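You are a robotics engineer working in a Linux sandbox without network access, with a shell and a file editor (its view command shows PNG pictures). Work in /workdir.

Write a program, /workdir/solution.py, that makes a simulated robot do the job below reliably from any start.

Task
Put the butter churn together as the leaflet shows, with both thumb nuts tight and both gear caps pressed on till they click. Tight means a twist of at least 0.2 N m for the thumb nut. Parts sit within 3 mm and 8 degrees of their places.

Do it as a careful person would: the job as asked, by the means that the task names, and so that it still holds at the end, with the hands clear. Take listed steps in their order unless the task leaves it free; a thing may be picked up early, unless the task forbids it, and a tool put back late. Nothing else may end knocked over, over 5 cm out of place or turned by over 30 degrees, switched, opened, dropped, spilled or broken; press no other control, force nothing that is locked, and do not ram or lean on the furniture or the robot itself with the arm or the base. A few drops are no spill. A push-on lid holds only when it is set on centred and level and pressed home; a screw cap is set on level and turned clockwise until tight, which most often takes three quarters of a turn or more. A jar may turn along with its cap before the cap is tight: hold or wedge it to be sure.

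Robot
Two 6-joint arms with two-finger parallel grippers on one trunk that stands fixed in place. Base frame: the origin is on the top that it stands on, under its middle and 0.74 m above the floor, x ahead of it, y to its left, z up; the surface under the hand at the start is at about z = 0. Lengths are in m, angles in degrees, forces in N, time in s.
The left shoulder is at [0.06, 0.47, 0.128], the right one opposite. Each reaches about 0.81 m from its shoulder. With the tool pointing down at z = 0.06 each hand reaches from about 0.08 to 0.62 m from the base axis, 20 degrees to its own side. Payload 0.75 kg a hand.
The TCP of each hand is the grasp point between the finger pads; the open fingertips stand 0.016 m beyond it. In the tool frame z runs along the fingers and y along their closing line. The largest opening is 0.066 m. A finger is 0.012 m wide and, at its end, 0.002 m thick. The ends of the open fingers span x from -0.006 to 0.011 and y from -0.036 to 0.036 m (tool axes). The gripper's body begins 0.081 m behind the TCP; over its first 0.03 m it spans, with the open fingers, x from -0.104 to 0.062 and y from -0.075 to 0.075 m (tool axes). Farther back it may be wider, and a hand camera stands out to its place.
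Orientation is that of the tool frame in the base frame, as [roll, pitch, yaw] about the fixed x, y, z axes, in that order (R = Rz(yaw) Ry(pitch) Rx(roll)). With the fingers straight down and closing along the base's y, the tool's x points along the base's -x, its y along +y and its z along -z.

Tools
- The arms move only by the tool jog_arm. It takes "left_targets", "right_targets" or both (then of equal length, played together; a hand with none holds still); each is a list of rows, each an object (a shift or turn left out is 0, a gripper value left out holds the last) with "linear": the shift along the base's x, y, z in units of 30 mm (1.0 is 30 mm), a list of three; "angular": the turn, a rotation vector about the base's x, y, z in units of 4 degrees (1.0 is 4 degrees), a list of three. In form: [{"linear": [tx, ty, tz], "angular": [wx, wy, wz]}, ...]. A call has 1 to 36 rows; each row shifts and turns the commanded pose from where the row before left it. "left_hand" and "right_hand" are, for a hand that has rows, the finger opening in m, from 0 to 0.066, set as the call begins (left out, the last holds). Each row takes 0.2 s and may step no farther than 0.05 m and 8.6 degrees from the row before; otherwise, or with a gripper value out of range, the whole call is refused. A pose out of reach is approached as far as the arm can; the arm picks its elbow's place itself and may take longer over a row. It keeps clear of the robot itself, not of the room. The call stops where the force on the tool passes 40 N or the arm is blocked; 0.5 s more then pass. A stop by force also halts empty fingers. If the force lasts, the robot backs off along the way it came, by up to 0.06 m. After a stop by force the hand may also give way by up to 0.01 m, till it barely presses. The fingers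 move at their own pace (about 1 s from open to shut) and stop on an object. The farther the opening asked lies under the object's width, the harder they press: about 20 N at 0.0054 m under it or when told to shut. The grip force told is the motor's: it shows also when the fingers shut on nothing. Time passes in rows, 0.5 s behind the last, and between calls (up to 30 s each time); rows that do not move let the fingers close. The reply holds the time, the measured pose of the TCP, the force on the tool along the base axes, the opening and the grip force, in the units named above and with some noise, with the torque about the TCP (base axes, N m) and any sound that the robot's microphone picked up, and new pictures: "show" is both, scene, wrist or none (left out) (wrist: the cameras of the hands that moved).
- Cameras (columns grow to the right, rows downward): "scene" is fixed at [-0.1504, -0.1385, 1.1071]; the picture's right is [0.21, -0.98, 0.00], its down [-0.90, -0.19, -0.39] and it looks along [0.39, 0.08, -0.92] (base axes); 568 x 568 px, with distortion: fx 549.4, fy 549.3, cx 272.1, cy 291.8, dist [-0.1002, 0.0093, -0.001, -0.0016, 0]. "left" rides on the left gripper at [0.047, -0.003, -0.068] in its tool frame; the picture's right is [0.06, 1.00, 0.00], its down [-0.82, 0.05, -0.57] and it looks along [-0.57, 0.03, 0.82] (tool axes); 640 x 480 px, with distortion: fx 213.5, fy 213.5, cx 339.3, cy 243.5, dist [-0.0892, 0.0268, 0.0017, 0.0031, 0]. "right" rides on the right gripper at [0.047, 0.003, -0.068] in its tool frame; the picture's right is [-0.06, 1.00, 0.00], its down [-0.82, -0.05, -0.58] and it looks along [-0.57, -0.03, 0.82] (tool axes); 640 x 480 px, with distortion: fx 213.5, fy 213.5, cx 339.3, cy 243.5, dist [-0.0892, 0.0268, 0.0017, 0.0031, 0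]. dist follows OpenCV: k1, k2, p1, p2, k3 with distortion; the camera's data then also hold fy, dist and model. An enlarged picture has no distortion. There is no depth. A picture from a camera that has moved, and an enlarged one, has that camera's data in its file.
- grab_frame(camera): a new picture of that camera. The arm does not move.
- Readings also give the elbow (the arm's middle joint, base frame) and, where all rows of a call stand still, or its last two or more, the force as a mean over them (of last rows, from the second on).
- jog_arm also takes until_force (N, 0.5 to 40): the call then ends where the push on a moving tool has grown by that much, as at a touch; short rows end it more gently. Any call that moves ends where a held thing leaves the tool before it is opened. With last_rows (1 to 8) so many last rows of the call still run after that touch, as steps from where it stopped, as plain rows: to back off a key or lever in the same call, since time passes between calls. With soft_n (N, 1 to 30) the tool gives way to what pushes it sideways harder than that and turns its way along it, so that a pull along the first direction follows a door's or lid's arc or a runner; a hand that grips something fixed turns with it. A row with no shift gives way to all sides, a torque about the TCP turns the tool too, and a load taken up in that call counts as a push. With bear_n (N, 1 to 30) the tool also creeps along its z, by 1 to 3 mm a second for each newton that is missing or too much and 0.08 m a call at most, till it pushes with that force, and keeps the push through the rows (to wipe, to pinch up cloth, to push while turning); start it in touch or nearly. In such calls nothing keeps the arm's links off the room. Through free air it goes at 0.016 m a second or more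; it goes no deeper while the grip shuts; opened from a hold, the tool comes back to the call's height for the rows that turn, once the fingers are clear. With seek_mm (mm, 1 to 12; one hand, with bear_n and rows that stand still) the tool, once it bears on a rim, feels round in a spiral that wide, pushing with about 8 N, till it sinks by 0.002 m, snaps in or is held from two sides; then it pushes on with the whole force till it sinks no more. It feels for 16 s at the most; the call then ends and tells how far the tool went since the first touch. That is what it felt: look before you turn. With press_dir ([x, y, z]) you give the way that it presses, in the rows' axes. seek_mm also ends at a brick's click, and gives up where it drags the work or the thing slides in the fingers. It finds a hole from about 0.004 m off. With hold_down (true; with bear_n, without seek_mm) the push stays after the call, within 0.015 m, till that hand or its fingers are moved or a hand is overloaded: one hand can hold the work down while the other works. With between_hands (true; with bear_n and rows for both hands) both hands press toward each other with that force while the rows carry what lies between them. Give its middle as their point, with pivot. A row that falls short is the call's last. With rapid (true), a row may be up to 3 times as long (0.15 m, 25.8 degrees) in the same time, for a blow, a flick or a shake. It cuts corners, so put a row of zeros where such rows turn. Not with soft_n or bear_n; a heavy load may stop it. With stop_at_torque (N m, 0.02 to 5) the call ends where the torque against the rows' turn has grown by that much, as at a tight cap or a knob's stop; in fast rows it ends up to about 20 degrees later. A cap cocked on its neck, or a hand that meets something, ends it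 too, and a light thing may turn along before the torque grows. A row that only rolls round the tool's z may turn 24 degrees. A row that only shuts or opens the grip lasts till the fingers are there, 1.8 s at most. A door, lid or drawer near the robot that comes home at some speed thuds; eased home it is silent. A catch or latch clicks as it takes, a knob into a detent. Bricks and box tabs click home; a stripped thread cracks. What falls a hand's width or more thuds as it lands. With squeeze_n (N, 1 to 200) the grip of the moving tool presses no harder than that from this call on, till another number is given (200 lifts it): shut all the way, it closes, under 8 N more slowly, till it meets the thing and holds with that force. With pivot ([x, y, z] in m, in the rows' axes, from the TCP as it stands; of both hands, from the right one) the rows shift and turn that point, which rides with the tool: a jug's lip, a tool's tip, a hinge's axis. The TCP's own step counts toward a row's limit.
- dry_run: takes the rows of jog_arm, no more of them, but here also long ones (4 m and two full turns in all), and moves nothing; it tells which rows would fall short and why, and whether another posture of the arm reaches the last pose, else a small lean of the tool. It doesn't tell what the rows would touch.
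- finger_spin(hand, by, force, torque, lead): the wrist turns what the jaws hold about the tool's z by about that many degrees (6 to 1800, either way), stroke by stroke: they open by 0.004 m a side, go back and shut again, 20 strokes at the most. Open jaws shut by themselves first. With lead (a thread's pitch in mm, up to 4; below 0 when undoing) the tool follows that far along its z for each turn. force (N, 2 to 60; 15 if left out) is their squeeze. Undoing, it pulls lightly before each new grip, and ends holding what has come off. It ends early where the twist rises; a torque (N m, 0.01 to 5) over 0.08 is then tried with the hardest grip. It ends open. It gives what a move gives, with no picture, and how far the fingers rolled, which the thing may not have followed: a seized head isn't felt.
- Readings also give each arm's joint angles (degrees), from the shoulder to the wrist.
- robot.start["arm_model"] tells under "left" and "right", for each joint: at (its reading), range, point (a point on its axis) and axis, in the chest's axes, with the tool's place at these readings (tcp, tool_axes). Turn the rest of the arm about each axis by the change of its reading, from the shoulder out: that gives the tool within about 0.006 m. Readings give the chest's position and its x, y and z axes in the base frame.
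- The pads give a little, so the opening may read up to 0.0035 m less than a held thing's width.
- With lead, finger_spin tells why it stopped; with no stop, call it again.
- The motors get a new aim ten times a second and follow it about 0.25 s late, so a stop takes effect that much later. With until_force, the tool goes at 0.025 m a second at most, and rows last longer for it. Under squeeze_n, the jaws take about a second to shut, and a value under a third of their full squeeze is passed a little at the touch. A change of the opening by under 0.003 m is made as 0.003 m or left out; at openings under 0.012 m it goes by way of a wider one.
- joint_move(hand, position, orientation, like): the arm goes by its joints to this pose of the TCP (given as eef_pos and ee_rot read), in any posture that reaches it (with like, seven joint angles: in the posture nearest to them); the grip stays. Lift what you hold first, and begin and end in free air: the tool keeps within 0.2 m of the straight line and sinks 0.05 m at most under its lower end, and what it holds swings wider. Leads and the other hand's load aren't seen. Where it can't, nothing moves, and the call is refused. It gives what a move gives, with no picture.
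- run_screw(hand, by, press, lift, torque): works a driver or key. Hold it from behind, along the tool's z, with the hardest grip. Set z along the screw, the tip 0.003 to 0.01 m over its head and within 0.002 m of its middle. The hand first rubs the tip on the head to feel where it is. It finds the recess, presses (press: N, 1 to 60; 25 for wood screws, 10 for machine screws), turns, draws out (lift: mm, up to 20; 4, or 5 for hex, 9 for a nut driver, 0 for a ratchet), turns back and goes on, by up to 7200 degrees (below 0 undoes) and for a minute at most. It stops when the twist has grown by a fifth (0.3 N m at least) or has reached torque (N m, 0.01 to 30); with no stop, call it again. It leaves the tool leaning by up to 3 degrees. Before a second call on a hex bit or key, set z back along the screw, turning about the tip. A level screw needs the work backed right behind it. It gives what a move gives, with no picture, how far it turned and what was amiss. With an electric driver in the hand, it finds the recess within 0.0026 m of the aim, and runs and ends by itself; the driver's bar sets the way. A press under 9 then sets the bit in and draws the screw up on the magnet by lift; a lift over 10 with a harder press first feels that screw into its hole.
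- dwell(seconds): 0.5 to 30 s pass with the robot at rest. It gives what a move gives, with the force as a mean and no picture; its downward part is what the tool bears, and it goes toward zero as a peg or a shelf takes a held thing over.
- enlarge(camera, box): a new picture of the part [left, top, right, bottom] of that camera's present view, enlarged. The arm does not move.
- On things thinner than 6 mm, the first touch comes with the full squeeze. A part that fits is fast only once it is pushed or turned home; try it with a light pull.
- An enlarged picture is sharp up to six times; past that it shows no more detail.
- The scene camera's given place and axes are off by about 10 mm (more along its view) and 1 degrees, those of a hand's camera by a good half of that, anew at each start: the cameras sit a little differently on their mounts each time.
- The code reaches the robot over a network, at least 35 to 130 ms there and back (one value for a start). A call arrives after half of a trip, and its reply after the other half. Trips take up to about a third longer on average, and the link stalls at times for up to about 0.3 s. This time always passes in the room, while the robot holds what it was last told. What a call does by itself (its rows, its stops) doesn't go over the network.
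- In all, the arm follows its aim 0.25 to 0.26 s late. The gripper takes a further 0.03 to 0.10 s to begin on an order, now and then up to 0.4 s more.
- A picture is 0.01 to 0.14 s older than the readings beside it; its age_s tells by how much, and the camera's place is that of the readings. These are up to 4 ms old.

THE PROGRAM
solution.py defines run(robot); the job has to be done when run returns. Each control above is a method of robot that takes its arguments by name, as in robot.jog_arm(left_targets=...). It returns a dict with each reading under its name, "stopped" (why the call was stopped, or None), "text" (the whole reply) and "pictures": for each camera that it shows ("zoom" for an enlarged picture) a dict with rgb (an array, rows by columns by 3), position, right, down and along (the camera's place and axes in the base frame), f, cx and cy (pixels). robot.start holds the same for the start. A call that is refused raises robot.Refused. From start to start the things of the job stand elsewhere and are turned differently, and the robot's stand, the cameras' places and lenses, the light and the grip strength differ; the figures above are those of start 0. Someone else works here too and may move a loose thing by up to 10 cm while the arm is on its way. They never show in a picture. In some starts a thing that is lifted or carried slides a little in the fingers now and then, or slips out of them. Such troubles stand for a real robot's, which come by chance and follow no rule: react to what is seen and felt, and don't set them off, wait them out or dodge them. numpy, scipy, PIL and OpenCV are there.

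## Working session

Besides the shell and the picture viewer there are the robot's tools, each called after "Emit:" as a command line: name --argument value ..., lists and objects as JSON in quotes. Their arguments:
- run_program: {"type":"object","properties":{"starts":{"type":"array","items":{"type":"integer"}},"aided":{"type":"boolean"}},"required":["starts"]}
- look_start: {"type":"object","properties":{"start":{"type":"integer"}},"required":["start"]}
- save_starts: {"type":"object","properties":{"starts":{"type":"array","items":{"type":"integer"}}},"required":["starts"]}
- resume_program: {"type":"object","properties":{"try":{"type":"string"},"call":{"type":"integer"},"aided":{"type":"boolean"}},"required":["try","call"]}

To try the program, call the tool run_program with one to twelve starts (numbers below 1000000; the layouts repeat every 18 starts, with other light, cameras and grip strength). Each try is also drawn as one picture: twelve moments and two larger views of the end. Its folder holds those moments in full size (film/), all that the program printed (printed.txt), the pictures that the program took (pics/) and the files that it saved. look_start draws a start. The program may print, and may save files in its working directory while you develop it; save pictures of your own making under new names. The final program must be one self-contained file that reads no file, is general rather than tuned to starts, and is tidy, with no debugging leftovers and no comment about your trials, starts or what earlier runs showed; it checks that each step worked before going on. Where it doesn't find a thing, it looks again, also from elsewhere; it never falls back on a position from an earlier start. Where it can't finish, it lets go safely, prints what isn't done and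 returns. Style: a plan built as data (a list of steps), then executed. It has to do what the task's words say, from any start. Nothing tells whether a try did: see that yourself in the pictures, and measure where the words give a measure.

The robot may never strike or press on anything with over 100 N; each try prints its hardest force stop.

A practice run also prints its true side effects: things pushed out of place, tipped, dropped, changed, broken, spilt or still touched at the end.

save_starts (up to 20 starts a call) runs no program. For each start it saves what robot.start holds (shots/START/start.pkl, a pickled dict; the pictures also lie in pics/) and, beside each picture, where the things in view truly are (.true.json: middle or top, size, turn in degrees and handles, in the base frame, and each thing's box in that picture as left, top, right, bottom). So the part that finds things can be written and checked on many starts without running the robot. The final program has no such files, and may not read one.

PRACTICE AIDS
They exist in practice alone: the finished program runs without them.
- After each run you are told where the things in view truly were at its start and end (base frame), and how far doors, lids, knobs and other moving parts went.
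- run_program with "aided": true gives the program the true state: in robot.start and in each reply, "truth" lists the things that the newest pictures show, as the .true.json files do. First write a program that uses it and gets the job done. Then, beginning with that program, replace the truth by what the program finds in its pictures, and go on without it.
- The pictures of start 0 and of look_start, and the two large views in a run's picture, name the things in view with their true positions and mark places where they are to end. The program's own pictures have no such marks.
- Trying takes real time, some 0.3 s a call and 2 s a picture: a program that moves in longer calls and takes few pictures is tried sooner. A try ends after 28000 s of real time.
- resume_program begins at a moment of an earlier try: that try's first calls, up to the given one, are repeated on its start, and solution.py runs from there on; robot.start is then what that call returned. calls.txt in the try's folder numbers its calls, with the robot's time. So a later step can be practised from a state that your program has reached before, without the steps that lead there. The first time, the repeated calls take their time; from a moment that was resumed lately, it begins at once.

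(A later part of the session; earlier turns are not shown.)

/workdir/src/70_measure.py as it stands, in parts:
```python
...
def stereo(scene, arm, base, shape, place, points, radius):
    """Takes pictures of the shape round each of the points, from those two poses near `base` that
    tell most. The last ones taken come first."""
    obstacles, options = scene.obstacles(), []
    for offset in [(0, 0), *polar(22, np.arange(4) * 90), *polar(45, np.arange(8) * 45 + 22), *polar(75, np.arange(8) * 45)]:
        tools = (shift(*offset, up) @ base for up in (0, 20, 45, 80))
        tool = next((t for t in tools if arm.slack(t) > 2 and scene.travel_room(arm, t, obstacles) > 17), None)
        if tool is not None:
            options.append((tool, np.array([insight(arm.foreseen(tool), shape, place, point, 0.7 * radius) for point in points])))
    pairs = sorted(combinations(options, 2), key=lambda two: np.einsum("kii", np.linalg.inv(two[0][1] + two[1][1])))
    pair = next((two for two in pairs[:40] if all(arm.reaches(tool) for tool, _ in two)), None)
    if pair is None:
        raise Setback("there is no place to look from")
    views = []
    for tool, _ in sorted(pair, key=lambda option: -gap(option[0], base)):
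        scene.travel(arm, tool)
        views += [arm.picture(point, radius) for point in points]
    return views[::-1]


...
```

```bash
cd /workdir && cat src/85_steps.py src/90_job.py
```

```text
# ---------------------------------------------------------------- putting a part on

@dataclass(eq=False)
class Seat:
    """The place of a part, `at` a point of its host. The part meets its guide `entry` mm above that
    and may be let go up to `drop` mm above it, to slide home by its weight. Till it is fastened it
    may stand `proud` by so many mm."""

    kind: Kind
    host: Kind
    at: tuple
    entry: float
    drop: float = 0
    proud: float = 2

    def place(self, scene):
        """The seat, on the plumb line through the guide's mouth."""
        host = scene.fitted(self.host)[0].place
        return pose(apply(host, self.at + self.entry * Z) - self.entry * Z) @ turn(Z, heading(host) + meshing(scene, self.kind))

    def ends(self, place):
        return [(drop / 8, shift(z=drop) @ place @ turn(Z, spin), self.entry + 10 - drop)
                for spin in range(0, 360, self.kind.period or 15) for drop in {0, self.drop / 2, self.drop}]


def meshing(scene, kind):
    """By how many degrees a gear has to be turned on its host for the teeth to mesh."""
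    if kind not in (WHEEL, GEAR):
        return 0.0
    lid = heading(scene.fitted(LID)[0].place)
    shaft = heading(scene.fitted(SHAFT)[0].place) - lid
    if kind is WHEEL:
        return -wrapped(shaft, GEAR.ripple) * WHEEL.ripple / GEAR.ripple
    wheel = heading(scene.fitted(WHEEL)[0].place) - lid
    return np.clip(wrapped(-wheel * GEAR.ripple / WHEEL.ripple - shaft, GEAR.ripple), -3, 3)


def churn_top(scene):
    return max(apply(part.place, part.kind.height * Z)[2] for part in scene.fitted())


def bring(scene, arm, seat):
    """Brings the held part above its guide and measures both. Gives the part's turn on its seat,
    and the height above the seat at which it may be let go."""
    thing, place = arm.load, seat.place(scene)
    cost, end = Planner(scene, thing).best_end(arm, thing.grip, seat.ends(place))
    if cost == np.inf:
        raise Setback(f"the {thing.kind.name} sits askew in the fingers")
    within = inverse(place) @ end
    spin, drop = pose(axes=within), within[2, 3]
    stand, host = scene.fitted(STAND)[0], scene.fitted(seat.host)[0]
    if place[2, 3] + seat.entry < JAR_TOP:
        above = place @ spin @ inverse(thing.grip)
        scene.travel(arm, arm.raised(above, above[2, 3] + STUD_TOP - place[2, 3], 60))
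        find_stand(scene, [arm.survey_picture()])
        place = seat.place(scene)
    hover = place @ spin @ inverse(thing.grip)
    hover = arm.raised(hover, hover[2, 3] + seat.entry + 28)
    scene.travel(arm, hover)
    measure_load(arm)
    mouths = apply(place, [(*hole, seat.entry - 5) for hole in thing.kind.holes])
    views = stereo(scene, arm, hover, churn_shape(scene), stand.place, mouths, 32)
    measure_churn(scene, views, 0.3 * len(mouths) ** 2, 8)
    if host is not stand:
        prior = firmness(0.4, 0.3, 1, 5) if host.kind is SHAFT else firmness(0.6, 0.3, 0.2, 0.3)
        host.place = measure_fitted(scene, views, host, [host.place], prior, 2).place
    scene.travel(arm, hover)
    return spin, drop


def lower(scene, arm, seat):
    """Lowers the held part on its guide. Where it catches, it is wiggled, or lifted a little and
    tried again a shade to the side."""
    kind = seat.kind
    spin, drop = bring(scene, arm, seat)
    place, height = seat.place(scene) @ spin, seat.entry + 4
    for offset in ((0, 0), (0, 0), *polar(1.1, np.array([0, 120, 240])), *polar(1.8, np.array([60, 180, 300]))):
        if not measure_load(arm):
            raise Setback(f"the {kind.name} cannot be made out in the fingers")
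        descent = Descent(arm, shift(*offset) @ place @ inverse(arm.load.grip))
        descent.approach(height, 0.7)
        for degrees in (0, 7, 14) if kind.period == 90 else (0,):
            if degrees:
                descent.wiggle(place[:3, 3], degrees)
            if descent.sink(drop or -1.5) or descent.height < drop + seat.proud:
                return descent.ease()
        height = descent.height + 3
        descent.ease(9)
    raise Setback(f"the {kind.name} does not go on")


def inspect(scene, arm, seat, thing):
    """Looks at the part and tells how high it stands above its seat; it counts as endlessly high
    if it is not on its guide."""
    kind, stand = thing.kind, scene.fitted(STAND)[0]

    def home():
        place = seat.place(scene)
        return place @ turn(Z, heading(inverse(place) @ thing.place))

    views = stereo(scene, arm, arm.raised(arm.tool, churn_top(scene) + 35), kind.shape, home(),
                   [apply(home(), kind.middle)], max(1.15 * kind.size + 10, 35))
    measure_churn(scene, [arm.picture(apply(stand.place, 100 * Z), 110)] + views, 2, 10, [(kind.shape, home())] * (not thing.fitted))
    heights = np.linspace(0, seat.entry, 2 + int(seat.entry / 8))
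    guesses = [guess for height in heights for guess in spun(kind, shift(z=height) @ home())]
    found = measure_fitted(scene, views, thing, guesses, firmness(1.5, 5, 2, 5), 0)
    thing.place, thing.seen_by = found.place, arm
    miss = difference(home(), found.place)
    if found.score < 0.3 or np.linalg.norm(miss[:2]) > 2.8 or thing.tilt > 6 or miss[2] < -3:
        return np.inf
    return miss[2]


def check(scene, seat, proud, arm=None):
    """Makes sure that the part is on its guide, and stands no higher than that above its seat."""
    thing = scene.seated[seat]
    if arm is None:
        point = np.r_[seat.place(scene)[:2, 3], churn_top(scene) + 45]
        arm, hover = Planner(scene, thing).best_pose(overlooking(point), 0, 66)
        scene.travel(arm, hover, 66)
    height = inspect(scene, arm, seat, thing)
    if height > seat.proud:
        thing.fitted, thing.seen_by = False, None
        del scene.seated[seat]
        raise Setback(f"the {thing.kind.name} is not on its seat")
    thing.place, thing.fitted = pose(thing.place[:3, 3]) @ turn(Z, heading(thing.place)), True
    if height > proud:
        raise Setback(f"the {thing.kind.name} is not yet down")


def put_on(scene, seat):
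    """Takes a part, puts it on its guide and sees that it has gone down."""
    if seat in scene.seated:
        return check(scene, seat, seat.proud)
    if not scene.loose(seat.kind):
        raise Lost(f"no {seat.kind.name} is to be seen")
    arm = fetch(scene, seat)
    thing = arm.load
    try:
        lower(scene, arm, seat)
    except Lost:
        if arm.load or np.linalg.norm((thing.place - seat.place(scene))[:2, 3]) > 12:
            raise
    scene.seated[seat] = thing
    let_go(arm, max(churn_top(scene), apply(thing.place, seat.kind.height * Z)[2]) + 35)
    check(scene, seat, seat.proud, arm)
    scene.misses.clear()


# ---------------------------------------------------------------- fastening

def come_above(scene, seat, tools, jaws):
    """Brings the handiest arm above one of the tool poses, which are given from the part's origin.
    Gives the descent to that pose."""
    thing = scene.seated[seat]
    arm, tool = Planner(scene, thing).best_pose([pose(thing.place[:3, 3]) @ tool for tool in tools], 30, jaws)
    tool = pose(-thing.place[:3, 3]) @ tool
    if thing.seen_by is not arm:
        scene.travel(arm, pose(thing.place[:3, 3] + 30 * Z) @ tool, 50)
        check(scene, seat, seat.proud, arm)
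    scene.travel(arm, pose(thing.place[:3, 3] + 25 * Z) @ tool, jaws)
    thing.seen_by = None
    return Descent(arm, pose(thing.place[:3, 3]) @ tool)


NUT_PINCH = 19.5 * Z
WRIST_END, TIGHT, SNUG = 168, 0.29, 0.225


def pinch_nut(scene, arm, nut):
    """Winds the open hand back, centres it on the nut by sight and shuts it. Gives the twist that
    is read from the wrist's friction alone."""
    arm.grip(NUT.width + 12)
    arm.roll(-WRIST_END - arm.spin, 22)
    view = arm.picture(nut.middle, 30)
    found = best_fit([view], NUT.shape, spun(NUT, nut.place), firmness(3, 1.5, 0.5, 8), 7)
    if found.score < 0.3:
        raise Setback("the thumb nut is not to be seen between the fingers")
    move_churn(scene, shift(*(found.place - nut.place)[:2, 3]) @ scene.fitted(STAND)[0].place)
    nut.place = found.place
    arm.settle(upright(nut.place[:3, 3] + NUT_PINCH, heading(arm.tool @ turn(Y, 180))) @ shift(x=-0.5), 1.0)
    friction = np.mean([arm.feel(3) for _ in range(2)])
    arm.grip(0)
    if abs(arm.opening - NUT.width) > 5:
        raise Setback("the fingers did not shut on the thumb nut")
    return np.clip(friction, 0.02, 0.08)


def turn_nut(arm, friction, sinking):
    """One stroke, which goes on in small steps once the nut resists. Gives the twist that it took."""
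    if sinking:
        arm.roll(WRIST_END - arm.spin, 10, sinking, stop_at_torque=0.15)
    twists = [arm.feel(0) - friction] * 2
    while arm.spin < WRIST_END and np.mean(twists[-2:]) < TIGHT:
        twists.append(arm.feel(4) - friction)
        if len(twists) > 8 and np.mean(twists[-3:]) < np.mean(twists[-6:-3]) + 0.015:
            break
    return np.mean(twists[-2:])


def tighten(scene, seat):
    """Screws the nut down, stroke by stroke, till it twice takes the twist that makes it tight."""
    descent = come_above(scene, seat, [upright(NUT_PINCH, azimuth) for azimuth in range(-180, 180, 30)], NUT.width + 12)
    arm, nut = descent.arm, scene.seated[seat]
    descent.approach(12, 1.5)
    descent.sink(1, 6, 0.5)
    twists = [0.0]
    while sum(twist > SNUG for twist in twists) < 2 and len(twists) < 16:
        friction = pinch_nut(scene, arm, nut)
        twists.append(turn_nut(arm, friction, 0 if twists[-1] > SNUG else 5 if len(twists) == 1 else 1.5))
    let_go(arm, churn_top(scene) + 35)
    check(scene, seat, 2.8, arm)
    if max(twists) < SNUG:
        raise Setback("the thumb nut does not get tight")


def press(scene, seat):
    """Presses on the cap with the shut fingertips, harder each time, till it clicks."""
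    tools = [upright(CAP.height * Z, azimuth, lean) @ pose(-FINGERTIP) for azimuth in range(-180, 180, 15) for lean in (0, 10, 20)]
    descent = come_above(scene, seat, tools, 0)
    arm, clicks = descent.arm, descent.arm.clicks
    descent.approach(4, 0.8)
    descent.sink(-seat.proud, patience=6)
    for force in (12, 20, 30):
        if arm.clicks == clicks:
            arm.hold(15, bear_n=force, press_dir=[0, 0, -1])
    arm.back_off()
    let_go(arm, churn_top(scene) + 35)
    arm.grip(40)
    check(scene, seat, 2.8 if arm.clicks > clicks else 1.5, arm)


# ---------------------------------------------------------------- the job

@dataclass(eq=False)
class Step:
    words: str
    action: object
    seat: Seat


LEFT_POST, RIGHT_POST = (Seat(NUT, STAND, (x, 0, JAR_TOP + LID_THICKNESS), 19, proud=9) for x in (-POST_SPAN, POST_SPAN))
SHAFT_PIN = Seat(CAP, SHAFT, (0, 0, 122), 8, proud=7)
AXLE_PIN = Seat(CAP, LID, (*AXLE, 28), 8, proud=7)

PLAN = [
    Step("stand the shaft in the jar's bearing", put_on, Seat(SHAFT, STAND, (0, 0, BEARING_TOP - 20), 20)),
    Step("slide a paddle onto the shaft", put_on, Seat(PADDLE, SHAFT, (0, 0, 24), 106, drop=28)),
    Step("slide the spacer onto the shaft", put_on, Seat(SPACER, SHAFT, (0, 0, 46), 84, drop=24)),
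    Step("slide the other paddle onto the shaft", put_on, Seat(PADDLE, SHAFT, (0, 0, 60), 70, drop=12)),
    Step("set the lid onto the posts", put_on, Seat(LID, STAND, (0, 0, JAR_TOP), 26)),
    Step("set a thumb nut onto the left post", put_on, LEFT_POST),
    Step("tighten the left thumb nut", tighten, LEFT_POST),
    Step("set the other thumb nut onto the right post", put_on, RIGHT_POST),
    Step("tighten the right thumb nut", tighten, RIGHT_POST),
    Step("slide the bushing into the lid", put_on, Seat(BUSHING, SHAFT, (0, 0, 92.2), 37.8)),
    Step("set the crank wheel onto the lid's axle", put_on, Seat(WHEEL, LID, (*AXLE, BOSS_TOP), 22.8)),
    Step("set the small gear onto the shaft", put_on, Seat(GEAR, SHAFT, (0, 0, 108.6), 21.4)),
    Step("set a gear cap onto the shaft", put_on, SHAFT_PIN),
    Step("press the shaft's cap home", press, SHAFT_PIN),
    Step("set the other gear cap onto the axle", put_on, AXLE_PIN),
    Step("press the axle's cap home", press, AXLE_PIN),
]
SETBACKS_FOR_A_STEP, SETBACKS_IN_ALL = 8, 24


def free_hands(scene, seat):
    """Sets down what a hand holds, and draws a hand that is at work up and away."""
    for arm in scene.arms:
        if arm.load:
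            put_aside(scene, arm, seat)
        elif scene.travel_room(arm, arm.tool, scene.obstacles()) < 12:
            let_go(arm, arm.tool[2, 3] + 40)


def open_steps(scene, done):
    """The steps still to do; a part that has come off has to be put on again."""
    return [step for step in PLAN if step not in done or step.seat not in scene.seated]


def run(robot):
    scene, done, setbacks, lost = Scene(robot), [], [], True
    while steps := open_steps(scene, done):
        step = steps[0]
        if setbacks.count(step) >= SETBACKS_FOR_A_STEP or len(setbacks) >= SETBACKS_IN_ALL:
            break
        try:
            free_hands(scene, step.seat)
            if lost:
                survey(scene, [seat.kind for seat in {later.seat for later in steps} - {*scene.seated}])
            lost = False
            step.action(scene, step.seat)
            done.append(step)
            print(f"done: {step.words}")
        except (Setback, robot.Refused) as trouble:
            print(f"setback ({step.words}): {trouble}")
            setbacks.append(step)
            lost = lost or isinstance(trouble, Lost)
    finish(scene, steps)


def finish(scene, steps):
    """Empties and parks the hands, and tells what is not done."""
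    for _ in range(3):
        with suppress(Setback, scene.robot.Refused):
            free_hands(scene, (steps or PLAN)[0].seat)
            for arm in scene.arms:
                scene.park(arm)
            break
    for step in steps:
        print(f"not done: {step.words}")
```

```bash
cd /workdir && sed -i 's/np.einsum("kii", /np.einsum("kii->", /' src/70_measure.py && cat dev/harness.py dev/watch.py dev/full.py tools/mock.py tools/build.py; time python3 tools/mock.py 0 2>&1 | grep -v 'approach\|sink\|INSPECT\|settle' | tail -60
```

```text
import pickle, os, sys, time
np.set_printoptions(precision=2,suppress=True,linewidth=200)
START=int(os.getcwd().split('start')[-1].split('_')[0]) if 'start' in os.getcwd() else -1
DEG=np.array([1,1,1,57.3,57.3,57.3])
class Dev: calls=0; clock=0; n=0; truth={}; shots=[]; base=0
_log=open('log.txt','w',buffering=1) if START>=0 else sys.stdout
def log(*a): print(f'[{Dev.calls} {Dev.clock:.0f}s]',*a,file=_log)
class Proxy:
    def __init__(s,robot): s.r=robot; s.start=robot.start; s.Refused=robot.Refused; s.seen(robot.start)
    def seen(s,r):
        if 'clock' in r: Dev.clock=r['clock']
        if 'left_grip_force' in r: Dev.last=r
        if r.get('truth'): Dev.truth=r['truth']
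    def __getattr__(s,name):
        def call(**k):
            Dev.calls+=1; r=getattr(s.r,name)(**k); s.seen(r)
            extra=[l for l in r['text'].split('\n') if not l.startswith(('clock','left_','right_','chest','truth')) and 'allow a turn' not in l and l]
            if r['stopped'] or (extra and name not in ('enlarge','grab_frame','dry_run')): log('  >>',name,r['stopped'],' | '.join(extra)[:200])
            return r
        return call
def draw(view,items,screens=(),k=1):
    im=np.ascontiguousarray(view.rgb[...,::-1]).copy()
    for j,(shape,place) in enumerate(items):
        t=Trace(view,shape,place,screens,limit=400)
        for p,c in zip(t.pixels,t.contour): cv2.circle(im,tuple((p*16).astype(int).tolist()),14,[(0,255,0),(255,0,255),(255,255,0)][j%3] if c else (0,255,255),-1,cv2.LINE_AA,4)
    return im
def snap(tag,view,items=(),screens=()):
    if START<0: return
    os.makedirs('dbg',exist_ok=True); Dev.n+=1; im=draw(view,items,screens); name=f'{Dev.n:03d}_{Dev.calls}_{tag}'.replace(' ','-')
    cv2.putText(im,name,(3,18),0,0.6,(0,0,0),3); cv2.putText(im,name,(3,18),0,0.6,(255,255,255),1); cv2.imwrite(f'dbg/{name}.jpg',im)
    pic=dict(png=cv2.imencode('.png',view.rgb)[1],f=view.focal[0],fy=view.focal[1],cx=view.centre[0],cy=view.centre[1],dist=view.distortion)
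    arm=getattr(view,'arm',None)
    pickle.dump(dict(tag=tag,pic=pic,frame=view.frame,tool=getattr(view,'tool',None),opening=arm.opening if arm else None,places=[p for _,p in items]),open(f'dbg/{name}.pkl','wb'))
def scene_snap(robot,tag,point,radius=60):
    v=View(robot.start['pictures']['scene']) if 'scene' in robot.start.get('pictures',{}) else View(robot.grab_frame(camera='scene')['pictures']['scene'])
    c=v.project(point); h=max(radius*v.scale(point),45); c=np.clip(c,h,567-h)
    snap(tag,View(robot.enlarge(camera='scene',box=np.r_[c-h,c+h].astype(int).tolist())['pictures']['zoom']))
SEATS=[s.seat for s in PLAN]; FULL=list(PLAN)
KINDS={k.name:k for k in list(globals().values()) if isinstance(k,Kind)}
class Packer(pickle.Pickler):
    def persistent_id(s,o):
        if isinstance(o,Kind): return 'K'+o.name
        if isinstance(o,Proxy): return 'R'
        if isinstance(o,Seat): return 'S%d'%SEATS.index(o)
        if isinstance(o,type) and o.__name__ in globals() and globals()[o.__name__] is o and o.__module__==Thing.__module__: return 'C'+o.__name__
def checkpoint(scene,tag):
    Packer(open(f'state_{tag}.pkl','wb')).dump((scene,Dev.calls)); log('CHECKPOINT',tag,'call',Dev.calls)
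def restore(robot,path):
    class U(pickle.Unpickler):
        def persistent_load(s,k): return robot if k=='R' else KINDS[k[1:]] if k[0]=='K' else SEATS[int(k[1:])] if k[0]=='S' else globals()[k[1:]]
    scene,Dev.calls=U(open(path,"rb")).load()
    return scene
NAMES={'dasher shaft':SHAFT,'churn paddle':PADDLE,'paddle spacer':SPACER,'churn lid':LID,'thumb nut':NUT,'shaft bushing':BUSHING,'crank wheel':WHEEL,'small gear':GEAR,'gear cap':CAP}
def true_place(t): return shift(*(1e3*np.array(t['centre'][:2])),1e3*t['foot_top_z'][0])@turn(Z,t['yaw'])
def _wrap(name,after,before=None):
    f=globals()[name]
    def g(*a,**k):
        if before: before(*a,**k)
        t=time.process_time(); r=f(*a,**k); after(r,time.process_time()-t,*a,**k); return r
    globals()[name]=g
def _nm(shape): return next((k.name for k in KINDS.values() if k.shape is shape),'churn')
Dev.fits=[]
def _bf(r,t,views,shape,guesses,prior,reach,screens=(),reaches=None):
    Dev.fits.append((r,views,shape,screens,guesses[0]))
    who=sys._getframe(2).f_code.co_name
    if who in ('measure_churn','measure_fitted','pinch_nut','find_stand'):
        who=who.replace('measure_','')
        log(f'  fit {who} {_nm(shape)} s={r.score:.2f} n={r.count:.0f} d=',(difference(guesses[0],r.place)*DEG).round(1),'at',r.place[:3,3].round(1),f'yaw {heading(r.place):.0f} tilt {angle_between(r.place[:3,2],Z):.1f}')
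        for v in views[:3]: snap(f'{who} {_nm(shape)}',v,[(shape,r.place)],screens)
_wrap('best_fit',_bf)
def truth_of(kind,point):
    c=[t for t in Dev.truth or [] if NAMES.get(t['name']) is kind]
    if not c: return ''
    t=min(c,key=lambda t:np.linalg.norm(1e3*np.array(t['centre'])-point)); return f"TRUE {(1e3*np.array(t['centre'])).round()} foot {1e3*t['foot_top_z'][0]:.0f} yaw {t['yaw']:.0f} tilt {t['tilt']}"
def _guard(name,report):
    f=globals()[name]
    def g(*a,**k):
        Dev.fits=[]; t=time.process_time()
        try: return f(*a,**k)
        finally:
            if Dev.fits: report(time.process_time()-t,*a,**k)
    globals()[name]=g
def _best(kind,tag,t,more=''):
    own=[f for f in Dev.fits if f[2] is kind.shape]; r,views,shape,screens,_=max(own,key=lambda f:merit(f[0])); mid=apply(r.place,kind.middle)
    rest=' '.join(f'{_nm(f[2])[-4:]}:{f[0].score:.2f}' for f in Dev.fits)
    log(f'  {tag} {kind.name} s={r.score:.2f} n={r.count:.0f} d=',(difference(own[0][4],r.place)*DEG).round(1),'mid',mid.round(1),f'yaw {heading(r.place):.0f} tilt {angle_between(r.place[:3,2],Z):.0f}',more,truth_of(kind,mid),f'[{rest}] {t:.1f}s')
    for v in views: snap(f'{tag} {kind.name}',v,[(shape,r.place)],screens)
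_guard('measure_loose',lambda t,scene,arm,thing,base:_best(thing.kind,'loose',t))
_guard('measure_load',lambda t,arm:arm.load and _best(arm.load.kind,'load',t,f'open {arm.opening:.1f} grip {Dev.last[arm.name+"_grip_force"]}'))
def state(arm,goal): return 'off',(arm.tool[:3,3]-goal[:3,3]).round(1),'F',arm.force,'rot',(np.degrees(rotation_vector(arm.tool[:3,:3]@goal[:3,:3].T))).round(1),'open %.1f'%arm.opening
def way_text(w,thing):
    if w.arm is None: return 'none'
    t=thing.place@inverse(w.grip); e=w.end@inverse(w.grip)
    return f'{"" if w.direct else "FERRY "}{w.arm.name} cost {w.cost:.1f} jaws {w.jaws:.0f} pick az {heading(t@turn(Y,180)):.0f} slant {slant(t):.0f} slack {w.arm.slack(t):.0f} | end az {heading(e@turn(Y,180)):.0f} slant {slant(e):.0f} slack {w.arm.slack(e):.0f} at {w.end[:3,3].round()}'
def _meth(cls,name,after):
    f=getattr(cls,name)
    def g(s,*a,**k):
        n=Dev.calls; t=time.process_time(); r=f(s,*a,**k); Dev.dt=time.process_time()-t; after(s,r,Dev.calls-n,*a,**k); return r
    setattr(cls,name,g)
_meth(Planner,'plan',lambda s,r,n,seat: log('  WAY',s.kind.name,s.thing.middle.round(),way_text(r,s.thing),'%.1fs'%Dev.dt))
_meth(Descent,'approach',lambda s,r,n,h,w: log(f'  approach {h:.1f} in {n}:',*state(s.arm,s.goal)))
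_meth(Descent,'sink',lambda s,r,n,h,*a,**k: log(f'  sink {h:.1f} {r} in {n}:',*state(s.arm,s.goal),'behind %.1f'%s.behind))
_meth(Descent,'wiggle',lambda s,r,n,p,d: log(f'  WIGGLE {d}:',*state(s.arm,s.goal),'behind %.1f'%s.behind))
_meth(Descent,'step',lambda s,r,n,d,*a: getattr(Dev,'verbose',0) and log(f'     {d:.1f}',*state(s.arm,s.goal),'behind %.1f'%s.behind))
_meth(Arm,'settle',lambda s,r,n,goal,w: log(f'  settle in {n}:',*state(s,goal)))
Dev.feels=[]
_meth(Arm,'feel',lambda s,r,n,d: Dev.feels.append(round(r,2)))
_meth(Arm,'hold',lambda s,r,n,rows,**k: 'bear_n' in k and log('  bear',k['bear_n'],s.tool[:3,3].round(1),'F',s.force))
def _tn(r,t,arm,fr,sink): log(f'  stroke {r:.2f} friction {fr:.2f} spin {arm.spin:.0f} F',arm.force,'open %.1f'%arm.opening,Dev.last[arm.name+"_grip_force"],[float(x) for x in Dev.feels],truth_of(NUT,arm.tool[:3,3])); Dev.feels.clear()
_wrap('turn_nut',_tn)
_wrap('inspect',lambda r,t,scene,arm,seat,thing: log(f'  INSPECT {thing.kind.name} height {r:.1f} miss',(thing.place[:3,3]-seat.place(scene)[:3,3]).round(1),truth_of(thing.kind,thing.middle),truth_of(STAND,thing.middle)))
_wrap('locate_camera',lambda r,t,arm: log('  fingers',arm.name,round(arm.mount_score,2)))
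_wrap('calibrate',lambda r,t,arms,views: log('  calib %.2f'%r[1],[a.offsets.round(1) for a in arms],'%.0fs'%t))
def _st(r,t,scene,views,wanted):
    log('  things',' | '.join(f'{th.kind.name[-5:]} {th.middle.round()}' for th in scene.things),'%.0fs'%t)
    if START>=0:
        q=r[0][0].cues; c=r[0][0]; im=np.dstack([q['blue']+q['white'],q['green']+q['white']+q['brass']*.7,q['red']+q['white']+q['brass']])+q['wood'][...,None]*.5; im=np.clip(im*255,0,255).astype(np.uint8)
        for th in scene.things: cv2.circle(im,tuple(int(x) for x in ((th.middle[:2]-c.low)/c.pitch)[::-1]),int(th.kind.radius/2)+4,(0,255,255),1)
        cv2.imwrite(f'chart{scene.surveys}.png',im[::-1,::-1])
def _st0(scene,views,wanted):
    if START>=0: Packer(open(f'survey{scene.surveys}.pkl','wb')).dump((scene,[(copy_view(v)) for v in views],wanted))
def copy_view(v): w=copy(v); w.blurs={}; return w
_wrap('study',_st,_st0)
def _action(i,step):
    f=step.action
    def g(scene,seat):
        log(f'STEP {i} {step.words}'); f(scene,seat)
        if START>=0: checkpoint(scene,str(i))
    step.action=g
for _i,_s in enumerate(PLAN): _action(_i,_s)
_print=print
def print(*a):
    log('##',*a)
    if not a[0].startswith('done'): _print(f'{Dev.clock:.0f}s',*a)
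NAMES['churn stand']=STAND
_run=run
def run(robot):
    import traceback
    try: _run(Proxy(robot))
    except Exception: log(traceback.format_exc()); raise
    _print('end',Dev.clock,'s',Dev.calls,'calls')
# runs the whole program on a kinematic robot with perfect sight, to catch exceptions
exec(open('/workdir/tools/plans.py').read().split("if __name__")[0])
Ro=Rotation
class Fake:
    class Refused(Exception): pass
    def __init__(s,start):
        s.start=start; s.st=dict(start); s.mount={n:np.linalg.inv(s.T(n))@s.C(start['pictures'][n]) for n in ('left','right')}; s.spun=0
    def T(s,n): T=np.eye(4); T[:3,3]=s.st[n+'_eef_pos']; T[:3,:3]=Ro.from_euler('xyz',s.st[n+'_ee_rot'],degrees=True).as_matrix(); return T
    def C(s,p): T=np.eye(4); T[:3,3]=p['position']; T[:3,:3]=np.c_[p['right'],p['down'],p['along']]; return T
    def rep(s,**k): return {**s.st,'text':'','stopped':None,'pictures':{},**k}
    def jog_arm(s,**k):
        for n,arm in zip(('left','right'),SC.arms):
            T=s.T(n)
            for r in k.get(n+'_targets',[]):
                assert np.linalg.norm(r['linear'])*30<=50,r
                assert np.linalg.norm(r['angular'])*4<=8.6 or abs(unit(r['angular'])@T[:3,2])>.999 and np.linalg.norm(r['angular'])<=6,r
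                T[:3,3]+=np.array(r['linear'])*.03; T[:3,:3]=Ro.from_rotvec(np.radians(r['angular'])*4).as_matrix()@T[:3,:3]; s.st['clock']+=.2
            s.st[n+'_eef_pos']=list(T[:3,3]); s.st[n+'_ee_rot']=list(Ro.from_matrix(T[:3,:3]).as_euler('xyz',degrees=True))
            if n+'_hand' in k: s.st[n+'_opening']=k[n+'_hand'] or (arm.load.kind.width/1e3 if arm.load else .026)
            s.spun+='stop_at_torque' in k; s.st[n+'_wrist_torque']=[0,0,.4*(s.spun>6)]
        s.st['clock']+=.6
        return s.rep()
    def grab_frame(s,camera,**k):
        C=s.T(camera)@s.mount[camera]; p={**s.start['pictures'][camera],'position':C[:3,3],'right':C[:3,0],'down':C[:3,1],'along':C[:3,2]}
        return s.rep(pictures={camera:p,'zoom':p})
    enlarge=grab_frame
    def dry_run(s,**k): return s.rep(text='every row is in reach')
def best_fit(views,shape,guesses,*a,**k): return Fit(guesses[0],.7,100,None)
def find_pose(views,kind,middle,*a): return Fit(pose(middle-kind.middle),.5,100,None)
def find_stand(*a): pass
def survey(scene,wanted): pass
for s in map(int,sys.argv[1:]):
    SC=layout(s); r=Proxy(Fake(SC.robot.start)); SC.robot=r
    for a in SC.arms: a.robot=r
    _S=Scene; Scene=lambda robot:SC; run(r); Scene=_S
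import sys,glob
parts=[open(f).read() for f in sorted(glob.glob('/workdir/src/*.py'))]
for f in sys.argv[1:]: parts.append('\n\n'+open(f).read())
open('/workdir/solution.py','w').write(''.join(parts))
compile(''.join(parts),'solution.py','exec'); print('built',sum(p.count('\n') for p in parts),'lines')
[121 117s]   WAY spacer [148. 175.   7.] left cost 9.4 jaws 40 pick az -7 slant 0 slack 36 | end az -66 slant 0 slack 21 at [270.   2.  72.] 1.0s
[126 124s]   WAY spacer [148. 175.   7.] left cost 9.5 jaws 40 pick az -15 slant 0 slack 36 | end az -66 slant 0 slack 21 at [270.   2.  72.] 1.0s
done: slide the spacer onto the shaft
[183 175s] STEP 3 slide the other paddle onto the shaft
[184 175s]   WAY paddle [228. 348.  23.] left cost 7.4 jaws 40 pick az -45 slant 0 slack 33 | end az -36 slant 0 slack 19 at [270.   2.  86.] 0.1s
[191 181s]   WAY paddle [228. 348.  23.] left cost 7.4 jaws 40 pick az -45 slant 0 slack 33 | end az -36 slant 0 slack 19 at [270.   2.  86.] 0.1s
done: slide the other paddle onto the shaft
[248 232s] STEP 4 set the lid onto the posts
[248 232s]   WAY lid [ 373. -265.   30.] right cost 7.1 jaws 38 pick az 150 slant 0 slack 42 | end az 159 slant 0 slack 20 at [270.   2. 120.] 0.1s
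[254 245s]   WAY lid [ 373. -265.   30.] right cost 7.1 jaws 38 pick az 150 slant 0 slack 42 | end az 159 slant 0 slack 20 at [270.   2. 120.] 0.1s
done: set the lid onto the posts
[300 287s] STEP 5 set a thumb nut onto the left post
[300 287s]   WAY thumb nut [ 232. -181.   19.] right cost 12.5 jaws 42 pick az 57 slant 20 slack 14 | end az 69 slant 20 slack 18 at [258.  79. 127.] 1.1s
[305 297s]   WAY thumb nut [ 232. -181.   19.] right cost 12.5 jaws 42 pick az 57 slant 20 slack 14 | end az 69 slant 20 slack 18 at [258.  79. 127.] 1.0s
done: set a thumb nut onto the left post
[345 332s] STEP 6 tighten the left thumb nut
[367 370s]   stroke -0.02 friction 0.02 spin 172 F [0.8 0.1 0.3] open 26.0 0.2 [-0.0, -0.0, -0.0, -0.0] 
[377 388s]   stroke -0.02 friction 0.02 spin 168 F [0.8 0.1 0.3] open 26.0 0.2 [-0.0, -0.0, -0.0] 
[386 406s]   stroke -0.02 friction 0.02 spin 168 F [0.8 0.1 0.3] open 26.0 0.2 [-0.0, -0.0, -0.0] 
[395 424s]   stroke 0.38 friction 0.02 spin 168 F [0.8 0.1 0.3] open 26.0 0.2 [-0.0, -0.0, 0.4] 
[403 434s]   stroke 0.32 friction 0.08 spin -162 F [0.8 0.1 0.3] open 26.0 0.2 [0.4, 0.4, 0.4] 
done: tighten the left thumb nut
[410 440s] STEP 7 set the other thumb nut onto the right post
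[416 440s]   WAY thumb nut [ 107. -344.    7.] right cost 9.1 jaws 42 pick az -82 slant 0 slack 17 | end az 54 slant 0 slack 27 at [282. -75. 127.] 0.7s
[434 452s]   WAY thumb nut [ 107. -344.    7.] right cost 9.1 jaws 42 pick az -82 slant 0 slack 17 | end az 54 slant 0 slack 27 at [282. -75. 127.] 0.7s
done: set the other thumb nut onto the right post
[474 488s] STEP 8 tighten the right thumb nut
[488 509s]   stroke 0.32 friction 0.08 spin 168 F [-1.   0.   0.6] open 26.0 0.1 [0.4, 0.4, 0.4] 
[497 521s]   stroke 0.32 friction 0.08 spin -162 F [-1.   0.   0.6] open 26.0 0.1 [0.4, 0.4, 0.4] 
done: tighten the right thumb nut
[504 526s] STEP 9 slide the bushing into the lid
[504 526s]   WAY bushing [149. 253.   8.] left cost 7.2 jaws 41 pick az -7 slant 0 slack 34 | end az -36 slant 0 slack 17 at [270.   2. 118.] 0.6s
[510 540s]   WAY bushing [149. 253.   8.] left cost 7.3 jaws 41 pick az -15 slant 0 slack 34 | end az -36 slant 0 slack 17 at [270.   2. 118.] 0.6s
done: slide the bushing into the lid
[555 580s] STEP 10 set the crank wheel onto the lid's axle
[555 580s]   WAY crank wheel [ 126. -208.   23.] right cost 8.9 jaws 34 pick az -140 slant 10 slack 28 | end az 9 slant 10 slack 16 at [324.  11. 135.] 0.4s
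[561 598s]   WAY crank wheel [ 126. -208.   23.] right cost 8.9 jaws 34 pick az -140 slant 10 slack 28 | end az 9 slant 10 slack 16 at [324.  11. 135.] 0.4s
done: set the crank wheel onto the lid's axle
[605 641s] STEP 11 set the small gear onto the shaft
[607 641s]   WAY small gear [ 287. -478.    6.] right cost 7.9 jaws 50 pick az 9 slant 0 slack 33 | end az -6 slant 0 slack 15 at [270.   2. 135.] 0.4s
[612 648s]   WAY small gear [ 287. -478.    6.] right cost 7.9 jaws 50 pick az 9 slant 0 slack 33 | end az -6 slant 0 slack 15 at [270.   2. 135.] 0.4s
done: set the small gear onto the shaft
[653 690s] STEP 12 set a gear cap onto the shaft
[653 690s]   WAY gear cap [405. 142.   7.] left cost 8.2 jaws 33 pick az -48 slant 10 slack 36 | end az -66 slant 10 slack 22 at [270.   2. 148.] 0.9s
[659 703s]   WAY gear cap [405. 142.   7.] left cost 8.4 jaws 33 pick az -60 slant 10 slack 36 | end az -66 slant 10 slack 22 at [270.   2. 148.] 0.9s
done: set a gear cap onto the shaft
[695 740s] STEP 13 press the shaft's cap home
[704 750s]   bear 12 [270.7   0.9 171.7] F [0.8 0.1 0.3]
[705 754s]   bear 20 [270.7   0.9 171.7] F [0.8 0.1 0.3]
[706 757s]   bear 30 [270.7   0.9 171.7] F [0.8 0.1 0.3]
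done: press the shaft's cap home
[715 764s] STEP 14 set the other gear cap onto the axle
[715 764s]   WAY gear cap [395. 432.   7.] left cost 8.3 jaws 33 pick az -73 slant 10 slack 34 | end az -66 slant 10 slack 19 at [324.  11. 148.] 0.7s
[720 775s]   WAY gear cap [395. 432.   7.] left cost 8.3 jaws 33 pick az -75 slant 10 slack 34 | end az -66 slant 10 slack 19 at [324.  11. 148.] 0.7s
done: set the other gear cap onto the axle
[756 812s] STEP 15 press the axle's cap home
[765 823s]   bear 12 [325.    9.5 171.7] F [0.8 0.1 0.3]
[766 826s]   bear 20 [325.    9.5 171.7] F [0.8 0.1 0.3]
[767 830s]   bear 30 [325.    9.5 171.7] F [0.8 0.1 0.3]
done: press the axle's cap home
real	0m24.571s
user	0m25.461s
sys	0m0.184s
```

```bash
cd /workdir && cat > dev/short.py <<'EOF'
SETBACKS_FOR_A_STEP, SETBACKS_IN_ALL = 3, 6
EOF
python3 tools/build.py dev/harness.py dev/watch.py dev/short.py dev/full.py
```

```text
built 2281 lines
```

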